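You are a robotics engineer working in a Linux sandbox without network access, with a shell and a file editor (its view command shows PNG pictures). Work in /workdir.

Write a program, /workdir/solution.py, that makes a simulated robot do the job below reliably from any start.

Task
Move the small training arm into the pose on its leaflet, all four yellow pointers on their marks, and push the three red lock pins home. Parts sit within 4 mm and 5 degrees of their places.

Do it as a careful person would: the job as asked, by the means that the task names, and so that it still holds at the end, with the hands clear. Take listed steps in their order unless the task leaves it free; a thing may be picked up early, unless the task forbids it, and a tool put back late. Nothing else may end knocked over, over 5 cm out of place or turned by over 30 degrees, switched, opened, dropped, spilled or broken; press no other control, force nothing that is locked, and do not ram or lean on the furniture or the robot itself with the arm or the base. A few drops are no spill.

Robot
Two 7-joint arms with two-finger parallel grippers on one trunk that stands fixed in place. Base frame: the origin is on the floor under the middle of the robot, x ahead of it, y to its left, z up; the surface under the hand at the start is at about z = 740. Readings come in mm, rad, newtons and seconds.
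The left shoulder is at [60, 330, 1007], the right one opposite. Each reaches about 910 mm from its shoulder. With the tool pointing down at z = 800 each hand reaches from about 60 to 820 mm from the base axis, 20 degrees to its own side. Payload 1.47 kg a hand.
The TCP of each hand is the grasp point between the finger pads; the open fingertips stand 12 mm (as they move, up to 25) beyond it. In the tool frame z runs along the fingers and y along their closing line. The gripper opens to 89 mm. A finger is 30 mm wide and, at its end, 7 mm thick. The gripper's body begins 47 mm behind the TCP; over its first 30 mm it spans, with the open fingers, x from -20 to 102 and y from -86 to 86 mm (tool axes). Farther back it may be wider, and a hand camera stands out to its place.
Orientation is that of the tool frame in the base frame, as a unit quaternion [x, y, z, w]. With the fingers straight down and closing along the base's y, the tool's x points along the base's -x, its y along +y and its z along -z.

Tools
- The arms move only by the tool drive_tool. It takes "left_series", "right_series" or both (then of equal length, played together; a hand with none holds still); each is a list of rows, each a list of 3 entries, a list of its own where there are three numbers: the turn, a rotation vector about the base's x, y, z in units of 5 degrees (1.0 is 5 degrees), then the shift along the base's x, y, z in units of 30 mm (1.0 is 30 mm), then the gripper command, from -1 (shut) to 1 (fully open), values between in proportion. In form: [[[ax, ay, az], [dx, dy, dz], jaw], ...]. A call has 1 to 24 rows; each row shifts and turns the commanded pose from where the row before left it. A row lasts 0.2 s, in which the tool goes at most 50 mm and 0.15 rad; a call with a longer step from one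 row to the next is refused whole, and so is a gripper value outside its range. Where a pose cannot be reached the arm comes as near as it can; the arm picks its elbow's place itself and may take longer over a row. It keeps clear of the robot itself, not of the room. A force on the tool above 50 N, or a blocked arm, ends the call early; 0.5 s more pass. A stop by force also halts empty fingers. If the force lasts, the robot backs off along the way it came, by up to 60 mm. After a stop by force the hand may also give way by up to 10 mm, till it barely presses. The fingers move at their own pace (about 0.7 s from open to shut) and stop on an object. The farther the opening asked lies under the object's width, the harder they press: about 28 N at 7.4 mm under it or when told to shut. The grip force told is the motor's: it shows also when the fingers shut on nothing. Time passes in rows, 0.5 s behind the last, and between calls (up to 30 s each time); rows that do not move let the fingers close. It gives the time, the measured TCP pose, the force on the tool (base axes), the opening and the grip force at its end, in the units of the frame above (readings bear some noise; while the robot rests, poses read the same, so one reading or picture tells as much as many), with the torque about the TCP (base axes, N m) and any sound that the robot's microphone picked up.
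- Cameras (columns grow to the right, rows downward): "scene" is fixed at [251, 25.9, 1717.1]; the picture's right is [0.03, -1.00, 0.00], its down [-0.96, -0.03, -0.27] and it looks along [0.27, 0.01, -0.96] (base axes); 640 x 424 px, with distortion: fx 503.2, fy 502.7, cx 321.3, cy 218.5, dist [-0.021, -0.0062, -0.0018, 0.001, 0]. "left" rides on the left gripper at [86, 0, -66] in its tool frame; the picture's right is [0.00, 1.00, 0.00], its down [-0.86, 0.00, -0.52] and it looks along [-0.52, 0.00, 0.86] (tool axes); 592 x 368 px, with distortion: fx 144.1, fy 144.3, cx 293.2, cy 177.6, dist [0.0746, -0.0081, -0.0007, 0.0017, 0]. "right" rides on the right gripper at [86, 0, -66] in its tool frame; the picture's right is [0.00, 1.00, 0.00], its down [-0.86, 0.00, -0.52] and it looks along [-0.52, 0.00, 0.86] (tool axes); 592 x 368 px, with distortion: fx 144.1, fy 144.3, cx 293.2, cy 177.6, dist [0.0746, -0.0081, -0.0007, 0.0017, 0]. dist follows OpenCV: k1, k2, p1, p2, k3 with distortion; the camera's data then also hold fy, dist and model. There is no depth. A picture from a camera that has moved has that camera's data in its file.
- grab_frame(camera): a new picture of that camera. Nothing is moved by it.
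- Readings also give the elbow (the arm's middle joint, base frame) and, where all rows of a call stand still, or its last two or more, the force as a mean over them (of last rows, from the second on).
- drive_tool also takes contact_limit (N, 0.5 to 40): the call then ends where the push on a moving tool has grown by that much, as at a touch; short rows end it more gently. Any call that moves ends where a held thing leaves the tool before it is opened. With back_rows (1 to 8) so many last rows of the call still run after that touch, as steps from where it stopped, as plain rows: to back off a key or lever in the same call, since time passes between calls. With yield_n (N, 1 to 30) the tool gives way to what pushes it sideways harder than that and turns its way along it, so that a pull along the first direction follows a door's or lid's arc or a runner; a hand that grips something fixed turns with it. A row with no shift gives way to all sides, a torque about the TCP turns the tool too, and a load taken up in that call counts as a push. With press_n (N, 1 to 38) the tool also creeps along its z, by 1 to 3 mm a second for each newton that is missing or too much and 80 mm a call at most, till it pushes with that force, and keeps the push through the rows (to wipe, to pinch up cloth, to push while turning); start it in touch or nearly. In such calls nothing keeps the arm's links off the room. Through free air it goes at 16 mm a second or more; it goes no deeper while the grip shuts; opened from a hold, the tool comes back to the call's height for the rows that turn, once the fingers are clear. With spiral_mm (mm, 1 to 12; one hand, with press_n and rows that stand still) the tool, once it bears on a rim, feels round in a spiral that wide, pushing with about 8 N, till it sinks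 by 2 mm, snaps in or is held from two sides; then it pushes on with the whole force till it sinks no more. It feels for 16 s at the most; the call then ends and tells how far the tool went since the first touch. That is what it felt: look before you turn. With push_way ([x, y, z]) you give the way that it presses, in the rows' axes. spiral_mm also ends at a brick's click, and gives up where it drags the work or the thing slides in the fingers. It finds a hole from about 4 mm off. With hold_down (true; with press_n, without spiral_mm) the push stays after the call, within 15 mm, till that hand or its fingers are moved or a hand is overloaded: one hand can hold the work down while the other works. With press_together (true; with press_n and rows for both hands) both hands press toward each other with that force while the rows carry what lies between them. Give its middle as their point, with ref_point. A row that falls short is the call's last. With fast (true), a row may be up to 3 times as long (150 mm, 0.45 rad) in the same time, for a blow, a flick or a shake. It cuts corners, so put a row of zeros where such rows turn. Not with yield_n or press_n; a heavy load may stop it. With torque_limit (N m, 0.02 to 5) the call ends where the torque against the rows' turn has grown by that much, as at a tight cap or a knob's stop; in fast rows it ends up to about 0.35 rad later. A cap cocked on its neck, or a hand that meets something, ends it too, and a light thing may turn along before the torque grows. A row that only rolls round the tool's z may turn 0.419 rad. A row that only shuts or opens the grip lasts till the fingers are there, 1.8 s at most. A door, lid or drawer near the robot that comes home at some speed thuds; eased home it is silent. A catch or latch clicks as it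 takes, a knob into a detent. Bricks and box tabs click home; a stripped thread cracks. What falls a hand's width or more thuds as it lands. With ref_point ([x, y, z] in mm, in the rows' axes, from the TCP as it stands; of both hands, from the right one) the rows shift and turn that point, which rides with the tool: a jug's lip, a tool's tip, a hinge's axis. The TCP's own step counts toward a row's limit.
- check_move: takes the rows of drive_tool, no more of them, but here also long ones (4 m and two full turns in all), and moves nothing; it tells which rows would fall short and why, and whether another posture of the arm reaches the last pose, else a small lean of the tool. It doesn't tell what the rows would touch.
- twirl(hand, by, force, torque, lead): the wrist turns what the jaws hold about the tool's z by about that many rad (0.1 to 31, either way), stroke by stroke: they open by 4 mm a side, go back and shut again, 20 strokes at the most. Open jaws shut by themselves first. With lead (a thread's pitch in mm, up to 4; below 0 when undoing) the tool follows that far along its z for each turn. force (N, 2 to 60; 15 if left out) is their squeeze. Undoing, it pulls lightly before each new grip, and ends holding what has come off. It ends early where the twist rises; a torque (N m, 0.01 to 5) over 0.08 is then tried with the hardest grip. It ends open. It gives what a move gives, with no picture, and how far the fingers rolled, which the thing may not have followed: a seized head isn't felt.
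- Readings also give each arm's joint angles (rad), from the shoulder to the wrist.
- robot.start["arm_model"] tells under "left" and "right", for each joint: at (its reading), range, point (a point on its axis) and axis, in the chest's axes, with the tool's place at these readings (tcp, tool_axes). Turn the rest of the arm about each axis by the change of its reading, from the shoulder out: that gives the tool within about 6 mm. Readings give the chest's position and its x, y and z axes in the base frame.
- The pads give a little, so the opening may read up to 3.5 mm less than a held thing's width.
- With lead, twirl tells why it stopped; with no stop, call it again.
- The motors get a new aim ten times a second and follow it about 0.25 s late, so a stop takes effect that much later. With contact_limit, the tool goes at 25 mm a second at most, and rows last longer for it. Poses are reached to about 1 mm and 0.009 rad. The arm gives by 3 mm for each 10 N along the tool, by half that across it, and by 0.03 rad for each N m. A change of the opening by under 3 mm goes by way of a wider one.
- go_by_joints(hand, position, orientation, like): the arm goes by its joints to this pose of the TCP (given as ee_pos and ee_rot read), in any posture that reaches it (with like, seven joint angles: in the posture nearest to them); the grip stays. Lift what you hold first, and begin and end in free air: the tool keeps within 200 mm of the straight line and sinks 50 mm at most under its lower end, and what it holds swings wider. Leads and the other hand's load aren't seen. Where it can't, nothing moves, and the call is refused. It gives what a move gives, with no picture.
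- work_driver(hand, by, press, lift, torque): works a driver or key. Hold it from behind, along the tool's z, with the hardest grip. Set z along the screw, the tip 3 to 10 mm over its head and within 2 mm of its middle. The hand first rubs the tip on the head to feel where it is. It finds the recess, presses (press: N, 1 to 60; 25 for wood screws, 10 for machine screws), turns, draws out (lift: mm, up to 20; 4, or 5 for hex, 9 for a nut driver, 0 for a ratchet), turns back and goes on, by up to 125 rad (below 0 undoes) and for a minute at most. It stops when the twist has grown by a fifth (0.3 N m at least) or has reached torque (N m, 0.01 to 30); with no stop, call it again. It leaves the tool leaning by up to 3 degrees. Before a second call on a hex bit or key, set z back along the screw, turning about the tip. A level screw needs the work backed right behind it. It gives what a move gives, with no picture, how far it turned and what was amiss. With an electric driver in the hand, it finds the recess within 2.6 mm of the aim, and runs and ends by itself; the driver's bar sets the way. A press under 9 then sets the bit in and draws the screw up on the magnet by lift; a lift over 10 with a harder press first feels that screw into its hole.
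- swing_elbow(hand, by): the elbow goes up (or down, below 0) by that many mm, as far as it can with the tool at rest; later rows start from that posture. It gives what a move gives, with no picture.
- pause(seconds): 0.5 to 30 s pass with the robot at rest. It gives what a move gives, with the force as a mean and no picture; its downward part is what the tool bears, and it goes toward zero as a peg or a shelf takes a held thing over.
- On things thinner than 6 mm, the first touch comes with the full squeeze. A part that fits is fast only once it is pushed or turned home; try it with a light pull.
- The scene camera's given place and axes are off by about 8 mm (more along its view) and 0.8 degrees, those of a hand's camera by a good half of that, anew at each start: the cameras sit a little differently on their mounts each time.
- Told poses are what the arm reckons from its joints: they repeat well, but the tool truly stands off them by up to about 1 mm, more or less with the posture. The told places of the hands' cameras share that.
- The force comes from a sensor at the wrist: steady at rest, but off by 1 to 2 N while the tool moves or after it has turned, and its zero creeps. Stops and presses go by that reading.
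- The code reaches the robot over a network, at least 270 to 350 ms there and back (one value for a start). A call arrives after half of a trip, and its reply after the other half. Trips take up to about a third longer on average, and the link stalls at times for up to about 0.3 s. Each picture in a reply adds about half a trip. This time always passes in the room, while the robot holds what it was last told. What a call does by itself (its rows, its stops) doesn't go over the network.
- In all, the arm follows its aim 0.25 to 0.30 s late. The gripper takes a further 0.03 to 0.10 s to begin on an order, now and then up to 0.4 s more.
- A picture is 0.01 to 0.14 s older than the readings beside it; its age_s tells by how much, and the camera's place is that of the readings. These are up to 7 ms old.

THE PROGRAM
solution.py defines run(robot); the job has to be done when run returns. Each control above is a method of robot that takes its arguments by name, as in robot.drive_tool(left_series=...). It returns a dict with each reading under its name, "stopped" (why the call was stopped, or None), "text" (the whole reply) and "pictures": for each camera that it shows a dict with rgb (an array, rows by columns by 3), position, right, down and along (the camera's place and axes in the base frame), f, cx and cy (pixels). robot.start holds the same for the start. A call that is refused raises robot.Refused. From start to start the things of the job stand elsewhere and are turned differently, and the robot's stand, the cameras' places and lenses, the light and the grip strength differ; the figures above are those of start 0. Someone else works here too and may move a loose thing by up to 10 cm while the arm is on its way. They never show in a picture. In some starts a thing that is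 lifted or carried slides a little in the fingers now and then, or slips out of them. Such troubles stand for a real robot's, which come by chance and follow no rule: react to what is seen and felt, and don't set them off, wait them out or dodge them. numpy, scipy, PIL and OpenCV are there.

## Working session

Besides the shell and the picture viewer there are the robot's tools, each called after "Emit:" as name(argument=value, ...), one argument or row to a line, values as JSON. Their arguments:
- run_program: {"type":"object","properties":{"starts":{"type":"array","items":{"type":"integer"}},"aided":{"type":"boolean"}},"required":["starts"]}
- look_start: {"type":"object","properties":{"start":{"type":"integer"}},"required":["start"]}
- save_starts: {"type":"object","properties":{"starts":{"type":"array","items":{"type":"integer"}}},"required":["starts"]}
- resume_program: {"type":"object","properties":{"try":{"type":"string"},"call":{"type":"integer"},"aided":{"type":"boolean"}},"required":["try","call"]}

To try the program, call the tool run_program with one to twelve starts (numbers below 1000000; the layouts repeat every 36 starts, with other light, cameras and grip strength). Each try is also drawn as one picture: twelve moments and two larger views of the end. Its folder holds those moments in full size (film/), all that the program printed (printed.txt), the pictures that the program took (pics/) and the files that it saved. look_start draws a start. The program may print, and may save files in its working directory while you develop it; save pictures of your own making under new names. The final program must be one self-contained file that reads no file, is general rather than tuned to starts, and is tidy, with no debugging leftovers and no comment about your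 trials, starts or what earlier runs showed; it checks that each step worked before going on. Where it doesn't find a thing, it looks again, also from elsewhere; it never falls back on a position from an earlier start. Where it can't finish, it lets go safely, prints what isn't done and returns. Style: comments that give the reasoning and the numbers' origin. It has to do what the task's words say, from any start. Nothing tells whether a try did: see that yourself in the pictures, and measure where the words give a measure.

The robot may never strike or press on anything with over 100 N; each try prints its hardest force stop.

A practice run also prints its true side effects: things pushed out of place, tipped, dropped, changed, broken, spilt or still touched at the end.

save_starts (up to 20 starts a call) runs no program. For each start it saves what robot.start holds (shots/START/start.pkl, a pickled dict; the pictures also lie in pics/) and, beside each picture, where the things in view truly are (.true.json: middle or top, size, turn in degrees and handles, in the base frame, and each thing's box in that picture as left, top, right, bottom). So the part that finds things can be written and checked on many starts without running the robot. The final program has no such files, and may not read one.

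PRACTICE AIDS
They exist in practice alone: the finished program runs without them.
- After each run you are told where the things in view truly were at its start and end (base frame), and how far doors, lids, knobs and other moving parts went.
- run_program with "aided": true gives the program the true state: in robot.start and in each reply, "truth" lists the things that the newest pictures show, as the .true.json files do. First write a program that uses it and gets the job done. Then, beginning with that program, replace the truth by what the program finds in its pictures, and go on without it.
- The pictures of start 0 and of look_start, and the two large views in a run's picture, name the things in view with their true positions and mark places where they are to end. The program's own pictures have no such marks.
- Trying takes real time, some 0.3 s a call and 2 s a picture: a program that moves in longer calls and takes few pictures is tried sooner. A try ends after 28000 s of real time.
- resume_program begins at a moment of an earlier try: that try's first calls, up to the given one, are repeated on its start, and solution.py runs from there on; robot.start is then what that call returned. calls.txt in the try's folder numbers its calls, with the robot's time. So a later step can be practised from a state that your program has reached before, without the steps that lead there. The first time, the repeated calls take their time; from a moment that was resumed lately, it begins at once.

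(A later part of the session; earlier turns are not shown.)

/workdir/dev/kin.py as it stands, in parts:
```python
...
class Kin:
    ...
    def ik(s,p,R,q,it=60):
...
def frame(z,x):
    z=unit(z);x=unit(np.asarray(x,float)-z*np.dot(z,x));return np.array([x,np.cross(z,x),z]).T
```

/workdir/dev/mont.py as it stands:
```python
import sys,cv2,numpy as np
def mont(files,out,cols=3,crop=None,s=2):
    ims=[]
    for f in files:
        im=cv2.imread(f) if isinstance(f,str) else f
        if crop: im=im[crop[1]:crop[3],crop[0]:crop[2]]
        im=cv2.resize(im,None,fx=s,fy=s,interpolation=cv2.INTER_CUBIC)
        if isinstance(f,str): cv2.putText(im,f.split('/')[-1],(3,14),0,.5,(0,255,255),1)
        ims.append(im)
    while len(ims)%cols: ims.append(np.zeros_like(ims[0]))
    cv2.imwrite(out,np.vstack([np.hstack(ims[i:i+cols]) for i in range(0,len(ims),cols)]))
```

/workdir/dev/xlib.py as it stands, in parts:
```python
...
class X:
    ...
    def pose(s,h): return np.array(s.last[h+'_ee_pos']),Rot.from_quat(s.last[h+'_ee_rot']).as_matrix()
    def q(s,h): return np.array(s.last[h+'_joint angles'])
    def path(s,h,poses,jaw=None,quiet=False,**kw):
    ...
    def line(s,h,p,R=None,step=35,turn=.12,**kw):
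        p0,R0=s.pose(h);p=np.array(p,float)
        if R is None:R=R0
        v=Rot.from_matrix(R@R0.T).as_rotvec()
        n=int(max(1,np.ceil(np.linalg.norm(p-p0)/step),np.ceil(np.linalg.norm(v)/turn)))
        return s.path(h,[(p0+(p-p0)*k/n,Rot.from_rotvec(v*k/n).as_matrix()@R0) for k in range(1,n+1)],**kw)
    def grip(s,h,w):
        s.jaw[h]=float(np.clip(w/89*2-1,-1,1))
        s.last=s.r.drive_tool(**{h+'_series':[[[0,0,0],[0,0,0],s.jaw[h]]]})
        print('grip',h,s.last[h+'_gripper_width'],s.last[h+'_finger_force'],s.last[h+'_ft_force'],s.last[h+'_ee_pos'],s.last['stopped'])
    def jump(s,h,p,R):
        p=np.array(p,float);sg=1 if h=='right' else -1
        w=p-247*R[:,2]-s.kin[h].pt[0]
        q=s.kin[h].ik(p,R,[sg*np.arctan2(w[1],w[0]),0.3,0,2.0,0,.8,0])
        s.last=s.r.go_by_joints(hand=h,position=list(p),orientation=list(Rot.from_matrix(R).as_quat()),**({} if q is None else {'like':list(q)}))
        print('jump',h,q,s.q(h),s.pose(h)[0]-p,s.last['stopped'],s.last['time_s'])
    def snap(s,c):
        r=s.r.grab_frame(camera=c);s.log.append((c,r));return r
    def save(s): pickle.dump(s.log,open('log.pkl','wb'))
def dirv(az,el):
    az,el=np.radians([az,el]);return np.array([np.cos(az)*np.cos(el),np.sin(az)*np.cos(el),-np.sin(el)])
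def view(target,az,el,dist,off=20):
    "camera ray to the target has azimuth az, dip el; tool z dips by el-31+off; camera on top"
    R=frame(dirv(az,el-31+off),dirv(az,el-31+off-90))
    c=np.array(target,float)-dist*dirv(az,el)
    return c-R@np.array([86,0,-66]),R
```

View /workdir/pics/a.png

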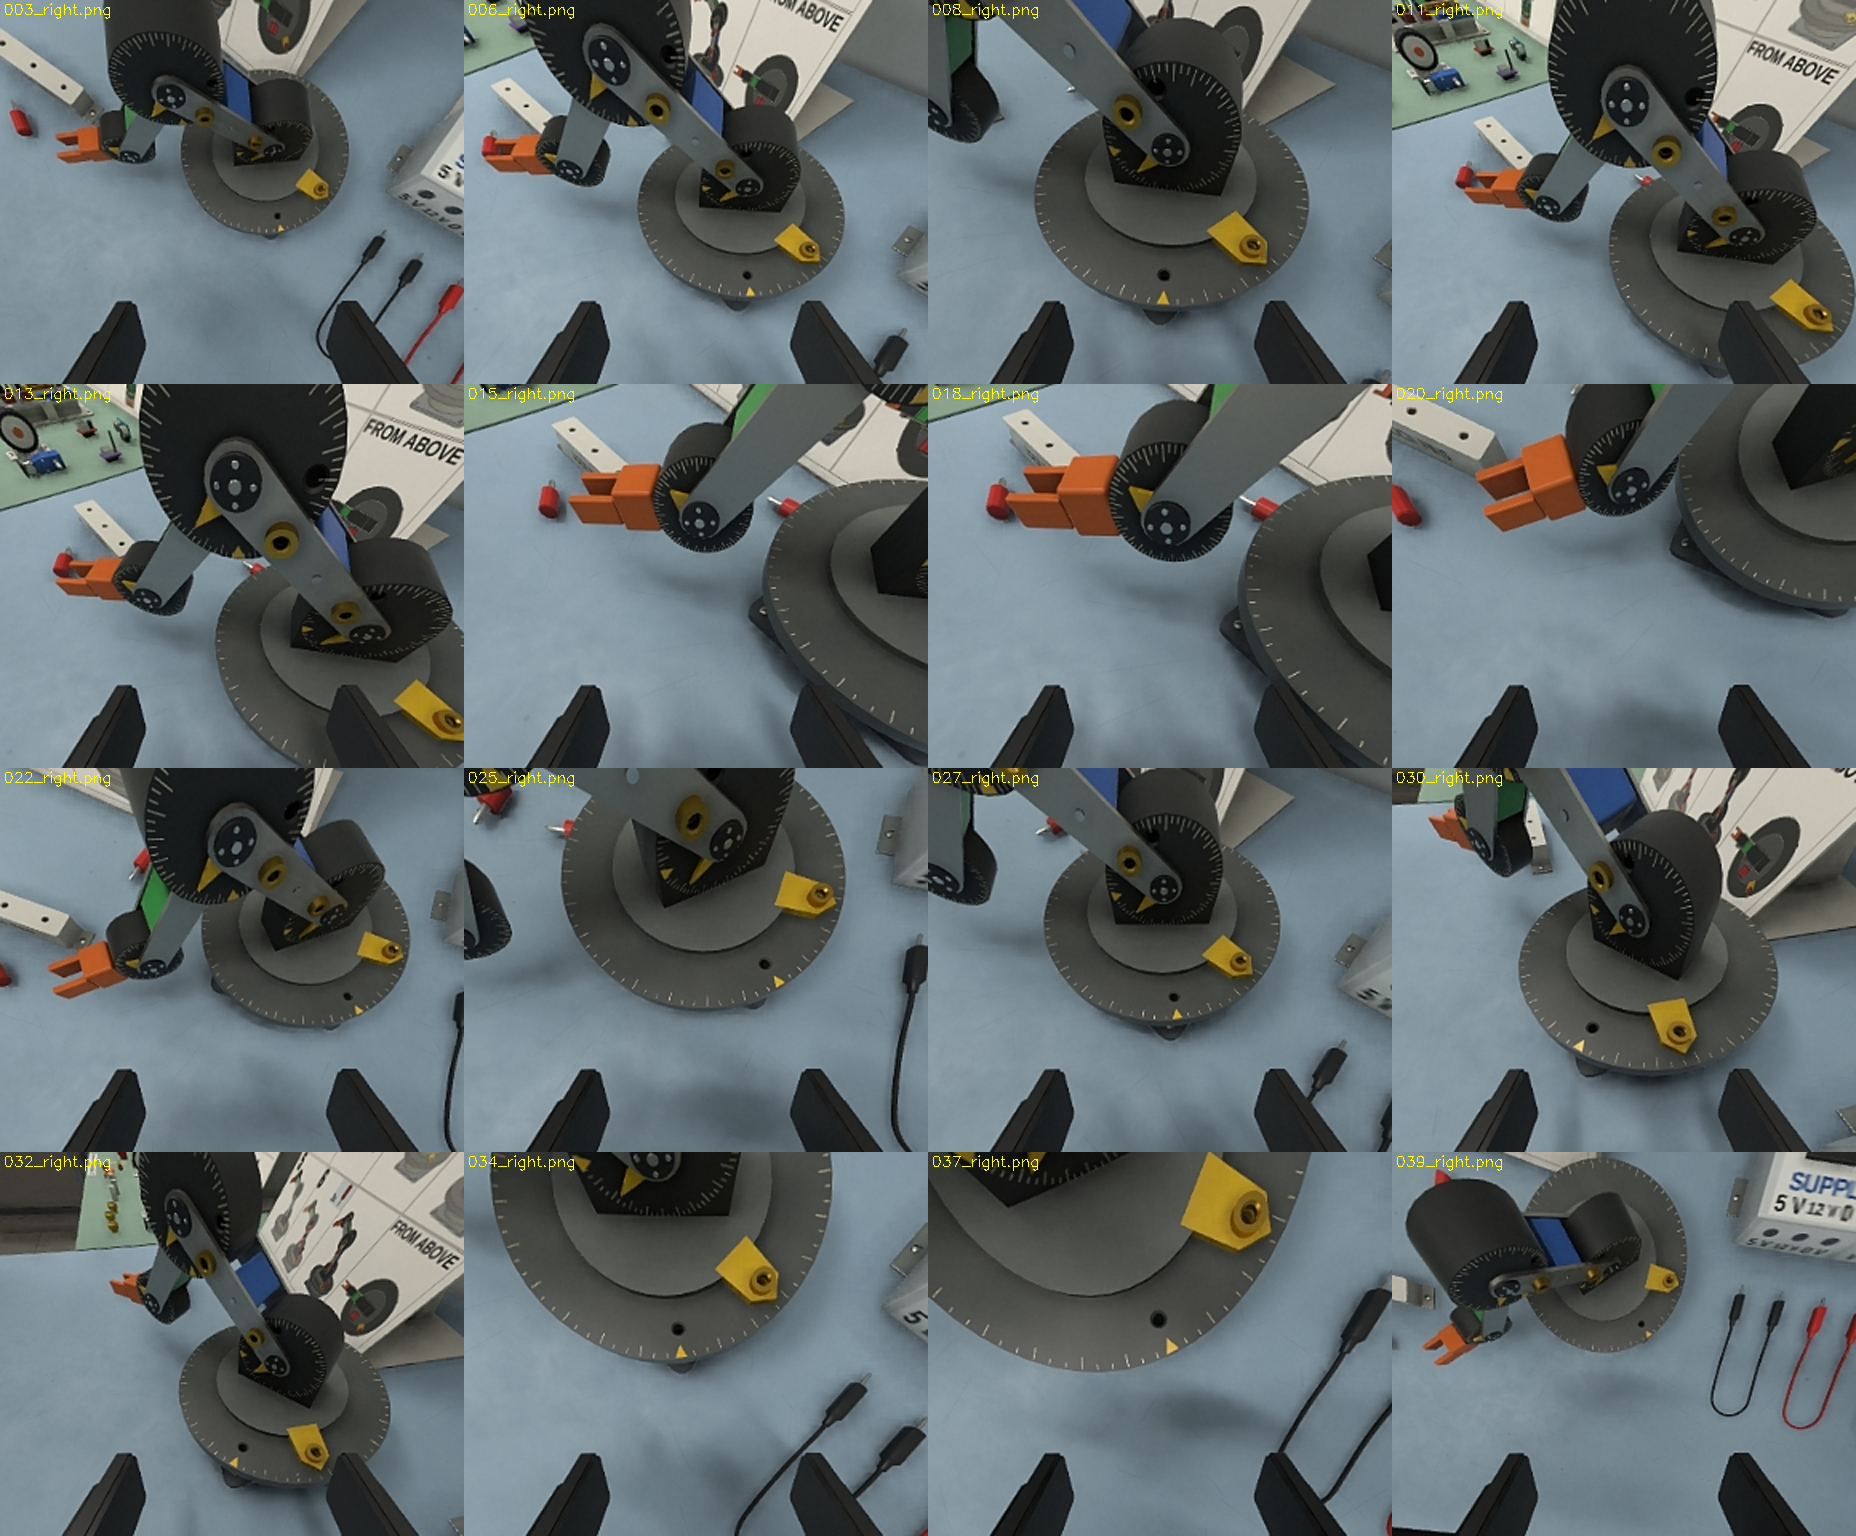

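View /workdir/pics/b.png

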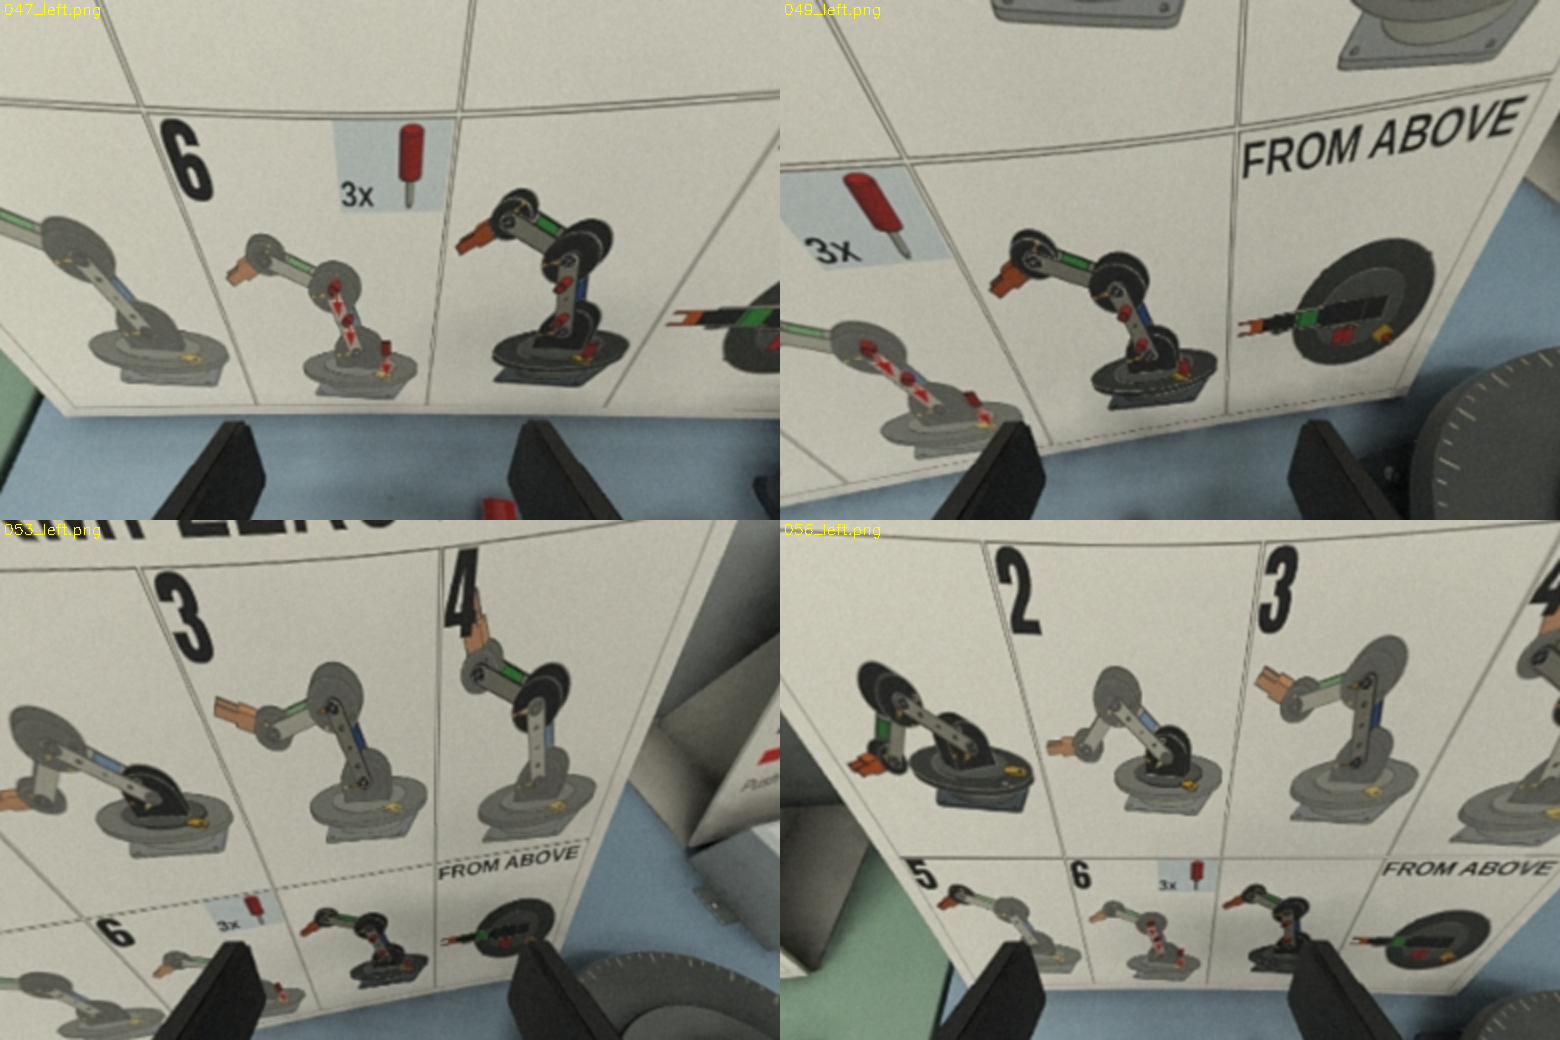

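```bash
cd /workdir; cat > dev/cam.py <<'E'
import numpy as np,cv2,pickle,json
from scipy.spatial.transform import Rotation as Rot
def axes(p):
    return Rot.from_matrix(np.array([p['right'],p['down'],p['along']]).T).as_matrix()
def proj(p,X,c=np.zeros(6)):
    R=axes(p);Y=((np.asarray(X,float)-p['position'])@R-c[:3])@Rot.from_rotvec(c[3:6]).as_matrix()
    x,y=Y[...,0]/Y[...,2],Y[...,1]/Y[...,2];k1,k2,p1,p2,k3=p['dist'];r=x*x+y*y;g=1+k1*r+k2*r*r
    return np.stack([p['f']*(x*g+2*p1*x*y+p2*(r+2*x*x))+p['cx'],p['fy']*(y*g+p1*(r+2*y*y)+2*p2*x*y)+p['cy']],-1)
def ortho(p,o,u,v,half,s,c=np.zeros(6),grid=10,gain=1.):
    t=(np.arange(int(2*half*s))+.5)/s-half
    X=np.array(o)+t[None,:,None]*np.array(u)-t[:,None,None]*np.array(v)
    m=proj(p,X,c).astype(np.float32)
    im=cv2.remap(np.ascontiguousarray(p['rgb'][...,::-1]),m[...,0],m[...,1],cv2.INTER_CUBIC)
    im=(255*(im/255.)**(1/gain)).astype(np.uint8)
    if grid:
      for i in range(-int(half//grid),int(half//grid)+1):
        for j in range(-int(half//grid),int(half//grid)+1):
            cv2.circle(im,(int((i*grid+half)*s),int((j*grid+half)*s)),2 if i==j==0 else 1,(255,0,255),-1)
    return im
E
cat > dev/ba0.py <<'E'
from cam import *
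from mont import mont
from scipy.optimize import least_squares
np.set_printoptions(precision=2,suppress=True,linewidth=200)
L=pickle.load(open('../runs/004_start0/log.pkl','rb'));P=[r['pictures'][c] for c,r in L if c=='right']
# montage pixels
obs={'E':{0:(170,99),1:(609,65),3:(1626,105),4:(235,487),8:(235,847),12:(177,1219)},
'S':{0:(272,150),1:(747,187),2:(1167,152),3:(1746,236),4:(369,634),9:(728,843),10:(1164,890),11:(1631,921),12:(275,1365),13:(652,1160)},
'W':{1:(571,171),3:(1545,209),4:(147,601),5:(699,524),6:(1166,528),7:(1631,491),8:(153,969)},
'bE':{0:(205,116),1:(657,109),3:(1665,153),4:(281,543),8:(270,875),12:(204,1263)},
'bS':{1:(725,170),2:(1126,112),3:(1724,217),4:(345,614),9:(693,820),10:(1129,862),11:(1599,877),12:(253,1338)},
'h':{0:(277,215.5),1:(747,275),2:(1163.5,275),8:(347,996),9:(765,964),10:(1174,997),11:(1592,1028),12:(243,1447.5),13:(678,1329),14:(1158.5,1319.5)},
'bT':{0:(320,188),1:(812,244),2:(1253,245),8:(393,949),9:(822,891),10:(1242,960),11:(1680,1031),12:(314,1449),13:(764,1279),14:(1251,1213)}}
O=[]
names=list(obs)
for k,n in enumerate(names):
    for i,(x,y) in obs[n].items(): O.append((k,i,np.array([(x-464*(i%4)+.5)/1.6-.5+150,(y-384*(i//4)+.5)/1.6-.5+20])))
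def res(v):
    return np.concatenate([proj(P[i],v[6+3*k:9+3*k],v[:6])-u for k,i,u in O]+[v[:3]/5,v[3:6]/.01])
r=least_squares(res,np.r_[np.zeros(6),np.tile([600,-130,820.],7)],loss='soft_l1')
print(r.x[:3],np.degrees(r.x[3:6]),r.fun.std());c=r.x[:6];np.save('c0.npy',c)
a=np.array([np.cos(np.radians(40)),np.sin(np.radians(40)),0]);u=np.array([-a[1],a[0],0]);z=np.array([0,0,1.]);o=np.array([625,-165,832.])
for k,n in enumerate(names):
    X=r.x[6+3*k:9+3*k];print(n,X,np.array([a,u,z])@(X-o),np.hypot(*(X-o)[:2]),np.degrees(np.arctan2(*(X-o)[1::-1])))
d=lambda t:np.cos(np.radians(t))*u+np.sin(np.radians(t))*z
E=o+115*d(43);W=E+100*d(-53)
mont([ortho(P[2],o-24*a,-u,z,50,6,c,gain=1.5),ortho(P[4],E-24*a,-u,z,50,6,c,gain=1.5),ortho(P[6],W-15*a,-u,z,75,4,c,gain=1.5),ortho(P[13],[625,-165,785],[0,-1,0],[1,0,0],100,3,c),ortho(P[3],o+57.5*d(43)-28*a,-d(43),d(133),75,4,c),ortho(P[14],[595,-235,793],[0,-1,0],[1,0,0],50,6,c)],'../pics/a.png',3,None,1)
for s in range(5):
    p=pickle.load(open(f'../shots/{s}/start.pkl','rb'))['pictures']
    for h in p: print(h,[p[h][k] for k in('f','fy','cx','cy')],list(p[h]['dist']),p[h]['rgb'].shape)
E
cd dev; python3 ba0.py | sed 's/np.float64//g'
```

```text
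[-4.82  0.55  0.45] [-0.07  0.66  0.33] 0.5288495566737043
E [ 552.11 -115.34  909.57] [-23.92  84.89  77.57] 88.20050233632175 145.73705201536305
S [ 606.06 -180.49  832.04] [-24.46   0.31   0.04] 24.466563373010484 -140.73459096811467
W [517.45 -66.13 829.82] [-18.84 144.87  -2.18] 146.0871195991359 137.40821167849035
bE [ 564.65 -131.43  890.34] [-24.65  64.51  58.34] 69.06285259242641 150.91389650507978
bS [ 591.49 -165.44  851.4 ] [-25.95  21.21  19.4 ] 33.516785308052114 -179.2506311041069
h [ 568.27 -222.79  788.72] [-80.6   -7.8  -43.28] 80.98148310379449 -134.47131775659943
bT [ 618.81 -245.42  800.87] [-56.43 -57.63 -31.13] 80.65826179165754 -94.39889623902678
scene [503.2, 502.7, 321.3, 218.5] [(-0.021), (-0.0062), (-0.0018), (0.001), (0.0)] (424, 640, 3)
right [144.1, 144.3, 293.2, 177.6] [(0.0746), (-0.0081), (-0.0007), (0.0017), (0.0)] (368, 592, 3)
left [144.1, 144.3, 293.2, 177.6] [(0.0746), (-0.0081), (-0.0007), (0.0017), (0.0)] (368, 592, 3)
scene [560.3, 559.9, 321.3, 218.5] [(-0.021), (-0.0062), (-0.0018), (0.001), (0.0)] (424, 640, 3)
right [144.1, 144.3, 293.2, 177.6] [(0.0746), (-0.0081), (-0.0007), (0.0017), (0.0)] (368, 592, 3)
left [144.1, 144.3, 293.2, 177.6] [(0.0746), (-0.0081), (-0.0007), (0.0017), (0.0)] (368, 592, 3)
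scene [447.0, 446.6, 321.3, 218.5] [(-0.021), (-0.0062), (-0.0018), (0.001), (0.0)] (424, 640, 3)
right [144.1, 144.3, 293.2, 177.6] [(0.0746), (-0.0081), (-0.0007), (0.0017), (0.0)] (368, 592, 3)
left [144.1, 144.3, 293.2, 177.6] [(0.0746), (-0.0081), (-0.0007), (0.0017), (0.0)] (368, 592, 3)
scene [570.9, 570.4, 321.3, 218.5] [(-0.021), (-0.0062), (-0.0018), (0.001), (0.0)] (424, 640, 3)
right [144.1, 144.3, 293.2, 177.6] [(0.0746), (-0.0081), (-0.0007), (0.0017), (0.0)] (368, 592, 3)
left [144.1, 144.3, 293.2, 177.6] [(0.0746), (-0.0081), (-0.0007), (0.0017), (0.0)] (368, 592, 3)
scene [570.9, 570.4, 321.3, 218.5] [(-0.021), (-0.0062), (-0.0018), (0.001), (0.0)] (424, 640, 3)
right [144.1, 144.3, 293.2, 177.6] [(0.0746), (-0.0081), (-0.0007), (0.0017), (0.0)] (368, 592, 3)
left [144.1, 144.3, 293.2, 177.6] [(0.0746), (-0.0081), (-0.0007), (0.0017), (0.0)] (368, 592, 3)
```

View /workdir/pics/a.png

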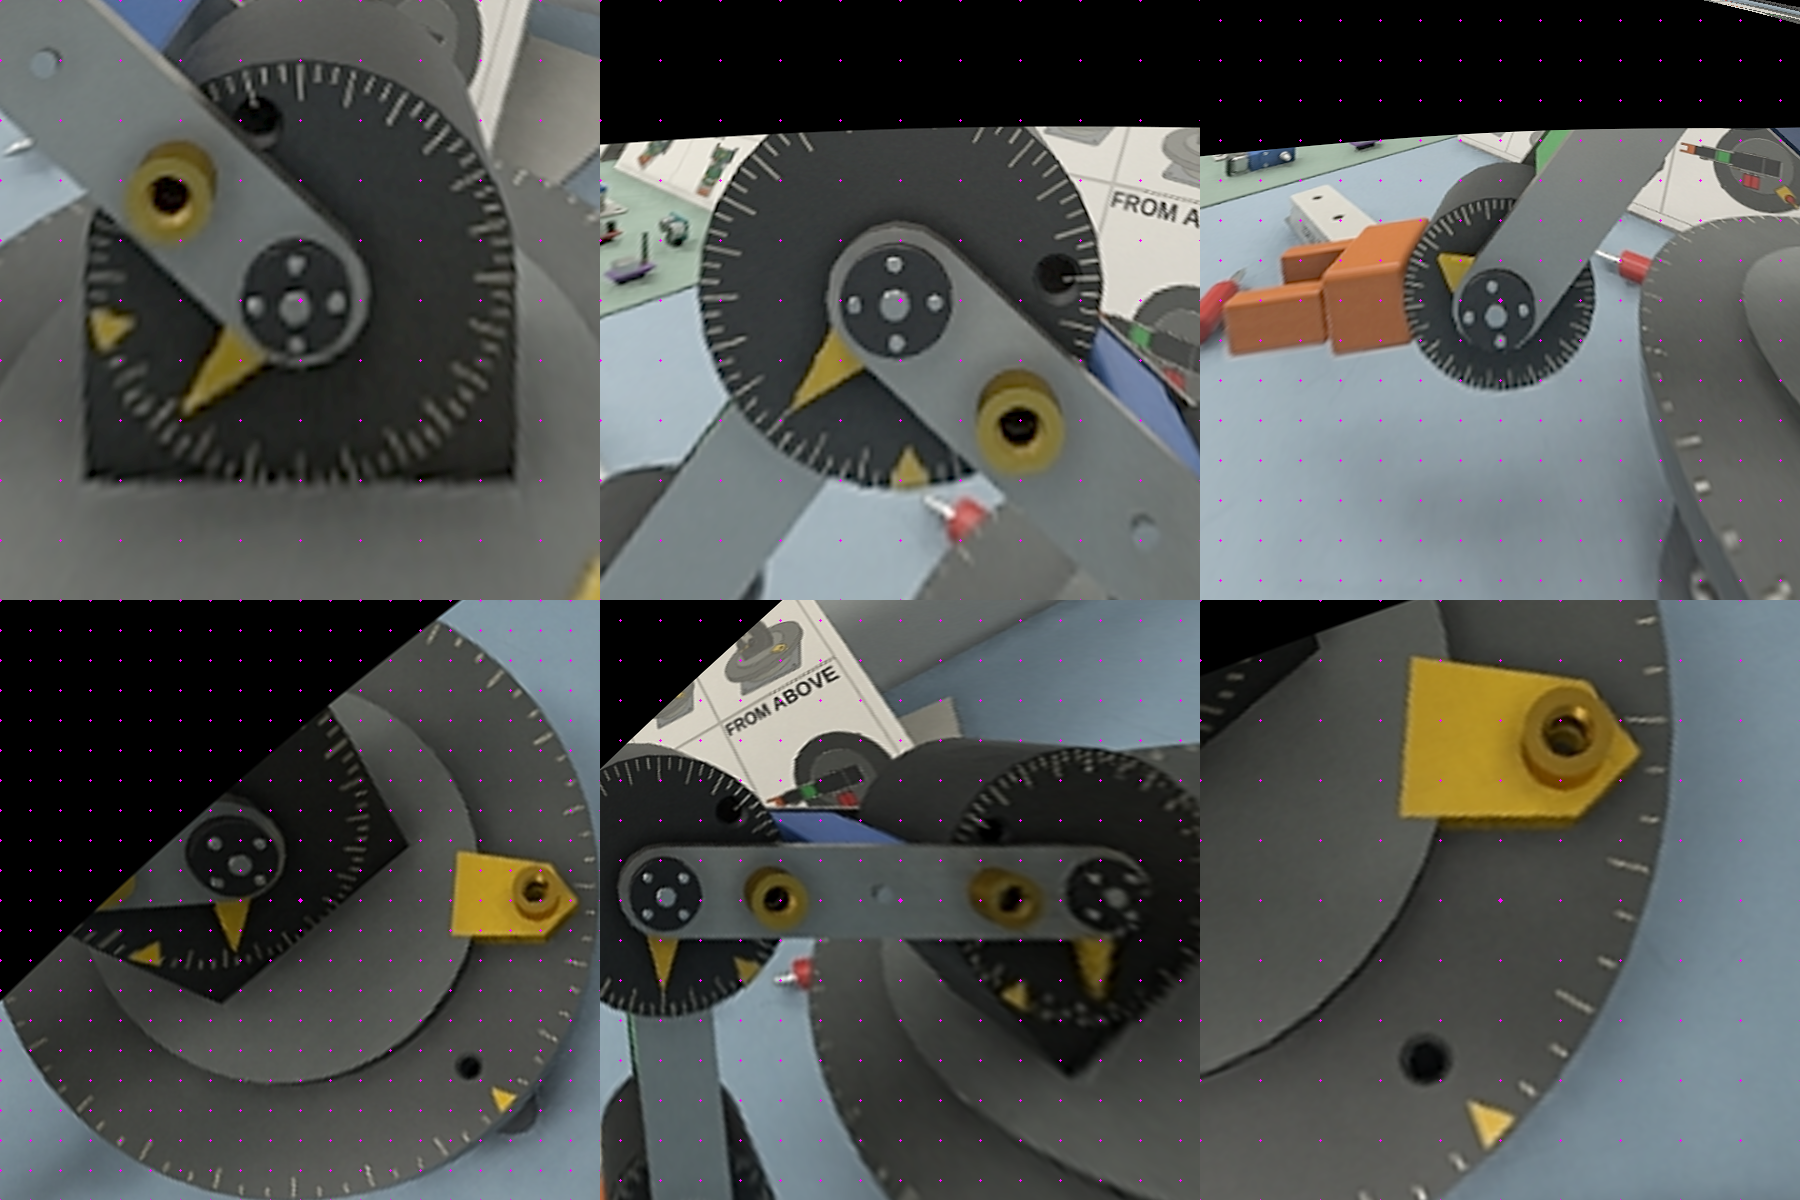

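```bash
cd /workdir; cat >> dev/xlib.py <<'E'
Z=np.array([0,0,1.])
def truth(r):
    n={t['name']:t for t in r['truth']}
    return [n[k]['now'] if k in n else None for k in ['training arm turntable','blue upper arm','green forearm','orange claw']]
def chain(O,q):
    ps=np.radians(q[0]);a=np.array([np.cos(ps),np.sin(ps),0]);u=np.cross(Z,a)
    th=np.radians(np.cumsum(q[1:]));d=[np.cos(t)*u+np.sin(t)*Z for t in th]
    S=np.array([O[0],O[1],832.]);E=S+115*d[0];W=E+100*d[1]
    return a,[S,E,W],d
def hold(O,q,k,back=0,sg=-1):
    a,P,d=chain(O,q)
    return P[k]+[58.5,55,37][k]*d[k]-(10+back)*a,frame(a,sg*d[k])
E
cat > dev/e2.py <<'E'
def run(robot):
    x=X(robot);h='right';O=[625,-165];q=np.array([40,43,-96,45.])
    x.grip(h,50)
    first=True
    for j,k,sg,goal in [(0,1,-1,0),(1,0,1,80),(2,1,-1,-50),(3,2,-1,-55)]:
        p,R=hold(O,q,k,60,sg)
        if first: x.jump(h,p+[0,0,60],R);first=False
        x.line(h,p,R);print(x.q(h));x.snap(h)
        if j==0:
            for i in range(3): x.path(h,[x.pose(h)]*2)
            for d in np.eye(3):
                for s in [.3,.3,.3,.3,-.3,-.3,1,1,-2,-2]:
                    p0,R0=x.pose(h);print(s*d,end='');x.path(h,[(p0+s*d,R0)])
        x.line(h,*hold(O,q,k,0,sg),contact_limit=10)
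        x.grip(h,0);x.snap(h)
        q0=q.copy()
        for f in range(3):
            P=[]
            for t in np.arange(1,9)/8:
                q[j]=q0[j]+(goal-q0[j])*(f+t)/3;P.append(hold(O,q,k,0,sg))
            r=x.path(h,P);print(truth(r),q,x.q(h),[(a,b) for a,b in r.items() if 'sound' in a or 'heard' in a])
        print(truth(x.snap(h)))
        x.grip(h,50);x.snap(h)
        x.line(h,*hold(O,q,k,60,sg));print(truth(x.snap(h)))
    for a in [([605,-60,995],15,20,150,30),([605,-60,995],25,20,105,30),([605,-120,960],25,25,190,30),([605,-145,945],15,20,120,30),([605,-160,860],20,30,130,30),([605,-160,880],45,25,170,30),([605,-140,920],-5,25,150,30),([580,-200,800],20,65,150,25),([570,-222,795],45,80,125,25)]:
        p,R=view(*a);r=x.line(h,p,R);x.snap(h);print(x.q(h))
    x.save()
E
cat dev/kin.py dev/xlib.py dev/e2.py > solution.py
```

```text
(no output)
```

Emit:
run_program(
  starts=[0],
  aided=true,
)

```text
start 0: the program crashed; ended at 66 s after 54 calls; force stops 0; side effects: pose elbow is still touched; picture: runs/005_start0/film.png
truly, at the start (base frame, mm): lock pin middle [672.0, 47.0, 748.0], turned 81.0 degrees; lock pin middle [492.0, 135.0, 748.0], turned -33.0 degrees; lock pin middle [667.0, -32.0, 748.0], turned 7.0 degrees; green forearm middle [567.0, -96.0, 903.0], turned to -96.0 degrees (shut -105.0, open 20.0); blue upper arm middle [598.0, -132.0, 871.0], turned to 43.0 degrees (shut 30.0, open 120.0); orange claw middle [526.0, -47.0, 829.0], turned to 45.0 degrees (shut -80.0, open 80.0); training arm turntable middle [625.0, -166.0, 819.0], turned to 40.0 degrees (shut -60.0, open 60.0); brass thumb nut middle [455.0, 385.0, 748.0], turned 90.0 degrees; black lead middle [525.0, -380.0, 743.0];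 blue gear motor middle [555.0, 385.0, 751.0], turned -90.0 degrees; brass thumb nut middle [449.0, 445.0, 748.0], turned 90.0 degrees; black plug middle [622.0, -353.0, 746.0], turned -90.0 degrees; rover wheel middle [556.0, 465.0, 771.0], turned -180.0 degrees; radio module middle [665.0, 360.0, 760.0], turned -88.0 degrees; brass thumb nut middle [455.0, 505.0, 748.0], turned 90.0 degrees; black plug middle [622.0, -407.0, 746.0], turned -90.0 degrees
truly, at the end (base frame, mm): lock pin middle [672.0, 47.0, 748.0], turned 81.0 degrees; lock pin middle [492.0, 135.0, 748.0], turned -33.0 degrees; lock pin middle [667.0, -32.0, 748.0], turned 7.0 degrees; green forearm middle [595.0, -79.0, 902.0], turned to -95.6 degrees (shut -105.0, open 20.0); orange claw middle [575.0, -18.0, 828.0], turned to 44.8 degrees (shut -80.0, open 80.0); blue upper arm middle [611.0, -124.0, 871.0], turned to 42.4 degrees (shut 30.0, open 120.0); training arm turntable middle [625.0, -166.0, 819.0], turned to 19.0 degrees (shut -60.0, open 60.0); leaflet middle [840.0, 64.0, 873.0], turned -95.0 degrees; black plug middle [622.0, -353.0, 746.0], turned -90.0 degrees; brass thumb nut middle [455.0, 385.0, 748.0], turned 90.0 degrees; black lead middle [525.0, -380.0, 743.0]; blue gear motor middle [555.0, 385.0, 751.0], turned -90.0 degrees; brass thumb nut middle [449.0, 445.0, 748.0], turned 90.0 degrees; black plug middle [622.0, -407.0, 746.0], turned -90.0 degrees; rover wheel middle [556.0, 465.0, 771.0], turned -180.0 degrees; radio module middle [665.0, 360.0, 760.0], turned -88.0 degrees
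truly, parts that move: green forearm turns from -105 (shut) to 20 (open) degrees: -96 at the start, -96 to -95.6 on the way, -95.6 at the end; blue upper arm turns from 30 (shut) to 120 (open) degrees: 43 at the start, 42.4 to 43 on the way, 42.4 at the end; orange claw turns from -80 (shut) to 80 (open) degrees: 45 at the start, 44.8 to 45 on the way, 44.8 at the end; training arm turntable turns from -60 (shut) to 60 (open) degrees: 40 at the start, 18.5 to 40 on the way, 19 at the end
 494.8 -122.4  865.6] err [0.2 0.  0.1] [-0.06 -0.05  0.08] F [-3.5, 1.9, -2.1] T [0.18, -0.22, -0.55] w 50.0 0.1 None
right t 47.8 at [541.8 -81.2 866.5] err [-0.2   0.44 -0.  ] [ 0.13 -0.11 -0.21] F [-0.2, 0.0, -0.3] T [0.03, -0.04, -0.02] w 50.0 0.1 None
grip right 22.0 28.1 [-0.5, -0.8, -0.4] [541.7, -81.4, 866.4] None
right t 52.3 at [562.7 -64.8 866.5] err [-0.76 -0.05 -0.  ] [-0.39 -0.02 -0.07] F [-2.9, -1.4, 1.9] T [-0.12, -0.32, -0.11] w 22.0 27.4 None
[27.1, 42.8, -96.0, 44.9] [ 26.67  43.   -96.    45.  ] [-0.18  0.5   0.62  2.49  3.06  1.31 -2.77] []
right t 54.8 at [577.5 -57.4 866.1] err [-10.74  -4.14  -0.4 ] [ 0.39 -0.44  6.59] F [-7.8, 3.4, 7.4] T [-0.67, 0.34, -0.38] w 22.0 27.9 None
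[19.1, 42.6, -95.6, 44.9] [ 13.33  43.   -96.    45.  ] [-0.47  0.78  0.93  2.44  3.1   1.37 -3.08] []
right t 55.9 at [578.6 -56.6 865.8] err [-36.4   -8.81  -0.7 ] [ 0.23 -0.59 19.46] F [-8.2, 4.2, 8.6] T [-0.73, 0.34, -0.38] w 22.3 27.8 None
[18.5, 42.5, -95.6, 44.9] [  0.  43. -96.  45.] [-0.46  0.78  0.93  2.43  3.1   1.38 -3.09] []
[18.5, 42.5, -95.7, 44.9]
grip right 50.0 0.1 [-0.2, -0.9, 0.0] [578.9, -57.1, 865.3] None
right t 60.4 at [578.9 -57.  865.4] err [23.9  -9.21 -1.1 ] [ 0.46 -1.03 20.02] F [-0.2, -0.8, 0.3] T [-0.01, 0.03, 0.11] w 50.0 0.1 None
[18.7, 42.4, -95.7, 44.9]
right t 62.0 at [578.9 -57.  865.4] err [23.9  65.22 -6.5 ] [83.54 13.84 17.06] F [-0.3, -0.7, 0.0] T [0.01, 0.0, 0.09] w 50.0 0.0 None
[-0.47  0.79  0.93  2.43  3.08  1.38 -3.08]
right t 63.6 at [578.9 -57.  865.4] err [-36.1   65.22  -6.5 ] [83.54 13.84 17.06] F [0.1, 0.1, -0.1] T [0.01, -0.02, -0.01] w 50.0 0.1 None
grip right 22.0 27.9 [-1.8, 0.9, 2.0] [578.1, -56.6, 865.6] None
Traceback (most recent call last):
  File "solution.py", line 113, in run
    r=x.path(h,P);print(truth(r),q,x.q(h),[(a,b) for a,b in r.items() if 'sound' in a or 'heard' in a])
  File "solution.py", line 50, in path
    s.last=s.r.drive_tool(**{h+'_series':rows[i:i+24]},**kw)
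           ~~~~~~~~~~~~~~^^^^^^^^^^^^^^^^^^^^^^^^^^^^^^^^^^^
Refused: row 1 steps farther than a row can; nothing moved
```

```bash
cd /workdir; cut -c1-220 $(ls -d runs/* | tail -1)/printed.txt
```

```text
grip right 50.0 0.1 [-0.1, 0.2, 0.2] [408.2, -217.8, 1038.5] None
jump right [ 0.13  0.02  0.12  2.78  2.66  1.27 -2.34] [ 0.24  0.03  0.01  2.77  2.66  1.27 -2.34] [ 0.26  0.41 -0.1 ] None 5.9
right t 7.2 at [ 495.6 -120.3  867. ] err [-0.44 -0.09  0.5 ] [ 0.08 -0.13  0.06] F [-3.6, 2.3, -2.0] T [0.18, -0.22, -0.58] w 50.0 0.1 None
[ 0.11  0.29  0.09  2.74  2.64  1.46 -2.46]
right t 9.0 at [ 495.7 -120.4  866.5] err [ 0.1 -0.1 -0.5] [-0.    0.08  0.05] F [-3.6, 1.9, -2.2] T [0.19, -0.23, -0.54] w 50.0 0.1 None
right t 10.3 at [ 495.7 -120.4  866.4] err [ 0.   0.  -0.1] [0. 0. 0.] F [-3.4, 2.0, -2.1] T [0.18, -0.22, -0.54] w 50.0 0.0 None
right t 11.6 at [ 495.7 -120.4  866.4] err [0. 0. 0.] [0. 0. 0.] F [-3.5, 2.2, -2.1] T [0.18, -0.21, -0.57] w 50.0 0.0 None
[0.3 0.  0. ]right t 12.7 at [ 496.5 -120.3  866.6] err [0.5 0.1 0.2] [0. 0. 0.] F [-3.8, 2.1, -2.2] T [0.2, -0.24, -0.57] w 50.0 0.0 None
[0.3 0.  0. ]right t 13.8 at [ 496.5 -120.3  866.5] err [-0.3  0.  -0.1] [0. 0. 0.] F [-3.7, 2.1, -2.1] T [0.19, -0.23, -0.57] w 50.0 0.1 None
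[0.3 0.  0. ]right t 14.9 at [ 496.5 -120.3  866.6] err [-0.3  0.   0.1] [0. 0. 0.] F [-3.7, 1.9, -1.9] T [0.17, -0.21, -0.55] w 50.0 0.1 None
[0.3 0.  0. ]right t 16.0 at [ 496.5 -120.3  866.6] err [-0.3  0.   0. ] [0. 0. 0.] F [-3.8, 1.9, -2.1] T [0.19, -0.23, -0.56] w 50.0 0.1 None
[-0.3 -0.  -0. ]right t 17.1 at [ 496.5 -120.3  866.6] err [0.3 0.  0. ] [0. 0. 0.] F [-3.8, 2.0, -2.2] T [0.2, -0.25, -0.58] w 50.0 0.1 None
[-0.3 -0.  -0. ]right t 18.1 at [ 496.5 -120.3  866.6] err [0.3 0.  0. ] [0. 0. 0.] F [-3.8, 1.9, -2.0] T [0.18, -0.22, -0.56] w 50.0 0.0 None
[1. 0. 0.]right t 19.2 at [ 497.6 -120.6  866.5] err [ 0.1 -0.3 -0.1] [0. 0. 0.] F [-3.6, 1.7, -2.1] T [0.19, -0.23, -0.52] w 50.0 0.1 None
[1. 0. 0.]right t 20.3 at [ 498.5 -120.4  866.4] err [-0.1  0.2 -0.1] [0. 0. 0.] F [-3.7, 1.8, -2.0] T [0.17, -0.21, -0.53] w 50.0 0.0 None
[-2. -0. -0.]right t 21.4 at [ 496.5 -120.3  866.4] err [0.  0.1 0. ] [0. 0. 0.] F [-3.4, 1.8, -2.2] T [0.2, -0.23, -0.51] w 50.0 0.0 None
[-2. -0. -0.]right t 22.5 at [ 494.5 -120.2  866.5] err [0.  0.1 0.1] [0. 0. 0.] F [-3.9, 2.4, -2.4] T [0.21, -0.27, -0.62] w 50.0 0.1 None
[0.  0.3 0. ]right t 23.6 at [ 494.7 -120.3  866.5] err [ 0.2 -0.4  0. ] [0. 0. 0.] F [-3.8, 2.2, -2.3] T [0.21, -0.26, -0.59] w 50.0 0.1 None
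[0.  0.3 0. ]right t 24.7 at [ 494.7 -120.3  866.5] err [ 0.  -0.3  0. ] [0. 0. 0.] F [-3.8, 2.1, -2.5] T [0.22, -0.28, -0.58] w 50.0 0.1 None
[0.  0.3 0. ]right t 25.8 at [ 494.5 -119.5  866.4] err [-0.2  0.5 -0.1] [0. 0. 0.] F [-3.8, 2.0, -2.1] T [0.19, -0.22, -0.58] w 50.0 0.0 None
[0.  0.3 0. ]right t 26.9 at [ 494.5 -119.6  866.4] err [ 0.  -0.4  0. ] [0. 0. 0.] F [-3.7, 1.9, -1.9] T [0.17, -0.2, -0.55] w 50.0 0.1 None
[-0.  -0.3 -0. ]right t 28.0 at [ 494.5 -119.6  866.4] err [0.  0.3 0. ] [0. 0. 0.] F [-3.9, 1.9, -2.3] T [0.2, -0.24, -0.58] w 50.0 0.1 None
[-0.  -0.3 -0. ]right t 29.1 at [ 494.5 -119.6  866.4] err [0.  0.3 0. ] [0. 0. 0.] F [-3.8, 1.9, -2.2] T [0.2, -0.23, -0.56] w 50.0 0.1 None
[0. 1. 0.]right t 30.2 at [ 494.5 -119.6  866.4] err [ 0. -1.  0.] [0. 0. 0.] F [-3.9, 1.8, -2.2] T [0.19, -0.24, -0.56] w 50.0 0.0 None
[0. 1. 0.]right t 31.3 at [ 494.5 -118.4  866.5] err [0.  0.2 0.1] [0. 0. 0.] F [-3.7, 1.6, -2.4] T [0.22, -0.26, -0.5] w 50.0 0.0 None
[-0. -2. -0.]right t 32.4 at [ 494.6 -119.5  866.2] err [ 0.1  0.9 -0.3] [0. 0. 0.] F [-3.7, 1.9, -1.8] T [0.16, -0.19, -0.56] w 50.0 0.0 None
[-0. -2. -0.]right t 33.5 at [ 494.5 -121.6  866.5] err [-0.1 -0.1  0.3] [0. 0. 0.] F [-3.5, 1.8, -2.3] T [0.21, -0.24, -0.52] w 50.0 0.0 None
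[0.  0.  0.3]right t 34.6 at [ 494.5 -121.4  866.5] err [ 0.   0.2 -0.3] [0. 0. 0.] F [-3.5, 2.0, -2.4] T [0.21, -0.25, -0.54] w 50.0 0.0 None
[0.  0.  0.3]right t 35.7 at [ 494.5 -122.5  867.4] err [ 0.  -1.1  0.6] [0. 0. 0.] F [-3.5, 1.8, -2.2] T [0.2, -0.24, -0.53] w 50.0 0.1 None
[0.  0.  0.3]right t 36.8 at [ 494.5 -122.3  867.4] err [ 0.   0.2 -0.3] [0. 0. 0.] F [-3.7, 1.7, -2.0] T [0.19, -0.22, -0.52] w 50.0 0.1 None
[0.  0.  0.3]right t 37.9 at [ 494.5 -122.3  867.4] err [ 0.   0.  -0.3] [0. 0. 0.] F [-3.7, 1.5, -2.2] T [0.2, -0.23, -0.51] w 50.0 0.0 None
[-0.  -0.  -0.3]right t 39.0 at [ 494.5 -122.3  867.4] err [0.  0.  0.3] [0. 0. 0.] F [-3.6, 1.7, -2.2] T [0.2, -0.23, -0.52] w 50.0 0.0 None
[-0.  -0.  -0.3]right t 40.1 at [ 494.5 -122.3  867.4] err [0.  0.  0.3] [0. 0. 0.] F [-3.5, 1.6, -2.1] T [0.18, -0.22, -0.49] w 50.0 0.0 None
[0. 0. 1.]right t 41.1 at [ 494.7 -122.4  868.6] err [ 0.2 -0.1  0.2] [0. 0. 0.] F [-3.6, 2.0, -2.1] T [0.2, -0.22, -0.55] w 50.0 0.0 None
[0. 0. 1.]right t 42.2 at [ 494.4 -122.1  869.6] err [-0.3  0.3  0. ] [0. 0. 0.] F [-3.6, 2.0, -2.2] T [0.2, -0.23, -0.56] w 50.0 0.0 None
[-0. -0. -2.]right t 43.3 at [ 494.6 -122.4  867.5] err [ 0.2 -0.3 -0.1] [0. 0. 0.] F [-3.4, 2.2, -2.1] T [0.19, -0.23, -0.56] w 50.0 0.0 None
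[-0. -0. -2.]right t 44.4 at [ 494.8 -122.4  865.6] err [0.2 0.  0.1] [-0.06 -0.05  0.08] F [-3.5, 1.9, -2.1] T [0.18, -0.22, -0.55] w 50.0 0.1 None
right t 47.8 at [541.8 -81.2 866.5] err [-0.2   0.44 -0.  ] [ 0.13 -0.11 -0.21] F [-0.2, 0.0, -0.3] T [0.03, -0.04, -0.02] w 50.0 0.1 None
grip right 22.0 28.1 [-0.5, -0.8, -0.4] [541.7, -81.4, 866.4] None
right t 52.3 at [562.7 -64.8 866.5] err [-0.76 -0.05 -0.  ] [-0.39 -0.02 -0.07] F [-2.9, -1.4, 1.9] T [-0.12, -0.32, -0.11] w 22.0 27.4 None
[27.1, 42.8, -96.0, 44.9] [ 26.67  43.   -96.    45.  ] [-0.18  0.5   0.62  2.49  3.06  1.31 -2.77] []
right t 54.8 at [577.5 -57.4 866.1] err [-10.74  -4.14  -0.4 ] [ 0.39 -0.44  6.59] F [-7.8, 3.4, 7.4] T [-0.67, 0.34, -0.38] w 22.0 27.9 None
[19.1, 42.6, -95.6, 44.9] [ 13.33  43.   -96.    45.  ] [-0.47  0.78  0.93  2.44  3.1   1.37 -3.08] []
right t 55.9 at [578.6 -56.6 865.8] err [-36.4   -8.81  -0.7 ] [ 0.23 -0.59 19.46] F [-8.2, 4.2, 8.6] T [-0.73, 0.34, -0.38] w 22.3 27.8 None
[18.5, 42.5, -95.6, 44.9] [  0.  43. -96.  45.] [-0.46  0.78  0.93  2.43  3.1   1.38 -3.09] []
[18.5, 42.5, -95.7, 44.9]
grip right 50.0 0.1 [-0.2, -0.9, 0.0] [578.9, -57.1, 865.3] None
right t 60.4 at [578.9 -57.  865.4] err [23.9  -9.21 -1.1 ] [ 0.46 -1.03 20.02] F [-0.2, -0.8, 0.3] T [-0.01, 0.03, 0.11] w 50.0 0.1 None
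[18.7, 42.4, -95.7, 44.9]
right t 62.0 at [578.9 -57.  865.4] err [23.9  65.22 -6.5 ] [83.54 13.84 17.06] F [-0.3, -0.7, 0.0] T [0.01, 0.0, 0.09] w 50.0 0.0 None
[-0.47  0.79  0.93  2.43  3.08  1.38 -3.08]
right t 63.6 at [578.9 -57.  865.4] err [-36.1   65.22  -6.5 ] [83.54 13.84 17.06] F [0.1, 0.1, -0.1] T [0.01, -0.02, -0.01] w 50.0 0.1 None
grip right 22.0 27.9 [-1.8, 0.9, 2.0] [578.1, -56.6, 865.6] None
Traceback (most recent call last):
  File "solution.py", line 113, in run
    r=x.path(h,P);print(truth(r),q,x.q(h),[(a,b) for a,b in r.items() if 'sound' in a or 'heard' in a])
  File "solution.py", line 50, in path
    s.last=s.r.drive_tool(**{h+'_series':rows[i:i+24]},**kw)
           ~~~~~~~~~~~~~~^^^^^^^^^^^^^^^^^^^^^^^^^^^^^^^^^^^
Refused: row 1 steps farther than a row can; nothing moved
```

```bash
cd /workdir; head -20 runs/004_start0/calls.txt | cut -c1-200; cat > dev/e3.py <<'E'
def run(robot):
    x=X(robot);h='right';rec=[]
    rng=np.random.default_rng(0)
    def go(p,R,**kw):
        a=(x.pose(h),x.q(h));x.line(h,p,R,quiet=True,**kw);rec.append((a,(p,R),(x.pose(h),x.q(h)),x.last['time_s'],x.last[h+'_elbow'],kw));print(x.q(h),x.last[h+'_elbow'],x.pose(h)[0]-p,x.last['time_s'])
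    for p0,az,el,seeds in [([520,-200,1020],10,60,[[0,.3,0,2,0,.8,0],[1,-.7,-1,2,0,.8,0],[-.7,-.7,1,2,0,.8,0]]),([600,-250,1060],5,5,[[0,.3,0,2,0,-.8,0],[1.2,-.9,-1.2,2,0,-.8,-1],[0,.3,0,2,2,.8,-2]]),([400,-100,860],20,90,[[0,.3,0,2,0,.8,0],[1.3,-.7,-1,2,0,.8,0]])]:
        p0=np.array(p0,float);R0=frame(dirv(az,el),dirv(az,el-90))
        for sd in seeds:
            q=x.kin[h].ik(p0,R0,sd)
            try: x.last=robot.go_by_joints(hand=h,position=list(p0),orientation=list(Rot.from_matrix(R0).as_quat()),like=list(q))
            except robot.Refused as e: print('refused',e);continue
            print('JUMP',q,x.q(h),x.last[h+'_elbow'],x.last['time_s'])
            x.path(h,[x.pose(h)]*10,quiet=True);print('still',x.q(h))
            go(p0+[0,0,5],R0,step=.5);go(p0,R0,step=5);go(p0+[0,0,40],R0,step=2);go(p0,R0,step=45)
            for i in range(3):
                go(p0+rng.uniform(-40,40,3),Rot.from_rotvec(rng.uniform(-.3,.3,3)).as_matrix()@R0)
            go(p0,R0)
    pickle.dump(rec,open('rec.pkl','wb'))
E
cat dev/kin.py dev/xlib.py dev/e3.py > solution.py
```

```text
1 0.2 s grab_frame
2 3.1 s go_by_joints
3 3.5 s grab_frame
4 4.0 s grab_frame
5 6.0 s drive_tool
6 6.3 s grab_frame
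7 8.0 s drive_tool
8 8.3 s grab_frame
9 10.1 s drive_tool
10 10.4 s grab_frame
11 11.7 s drive_tool
12 12.0 s grab_frame
13 13.7 s drive_tool
14 14.0 s grab_frame
15 15.3 s drive_tool
16 15.7 s grab_frame
17 17.7 s drive_tool
18 18.1 s grab_frame
19 19.8 s drive_tool
20 20.2 s grab_frame
```

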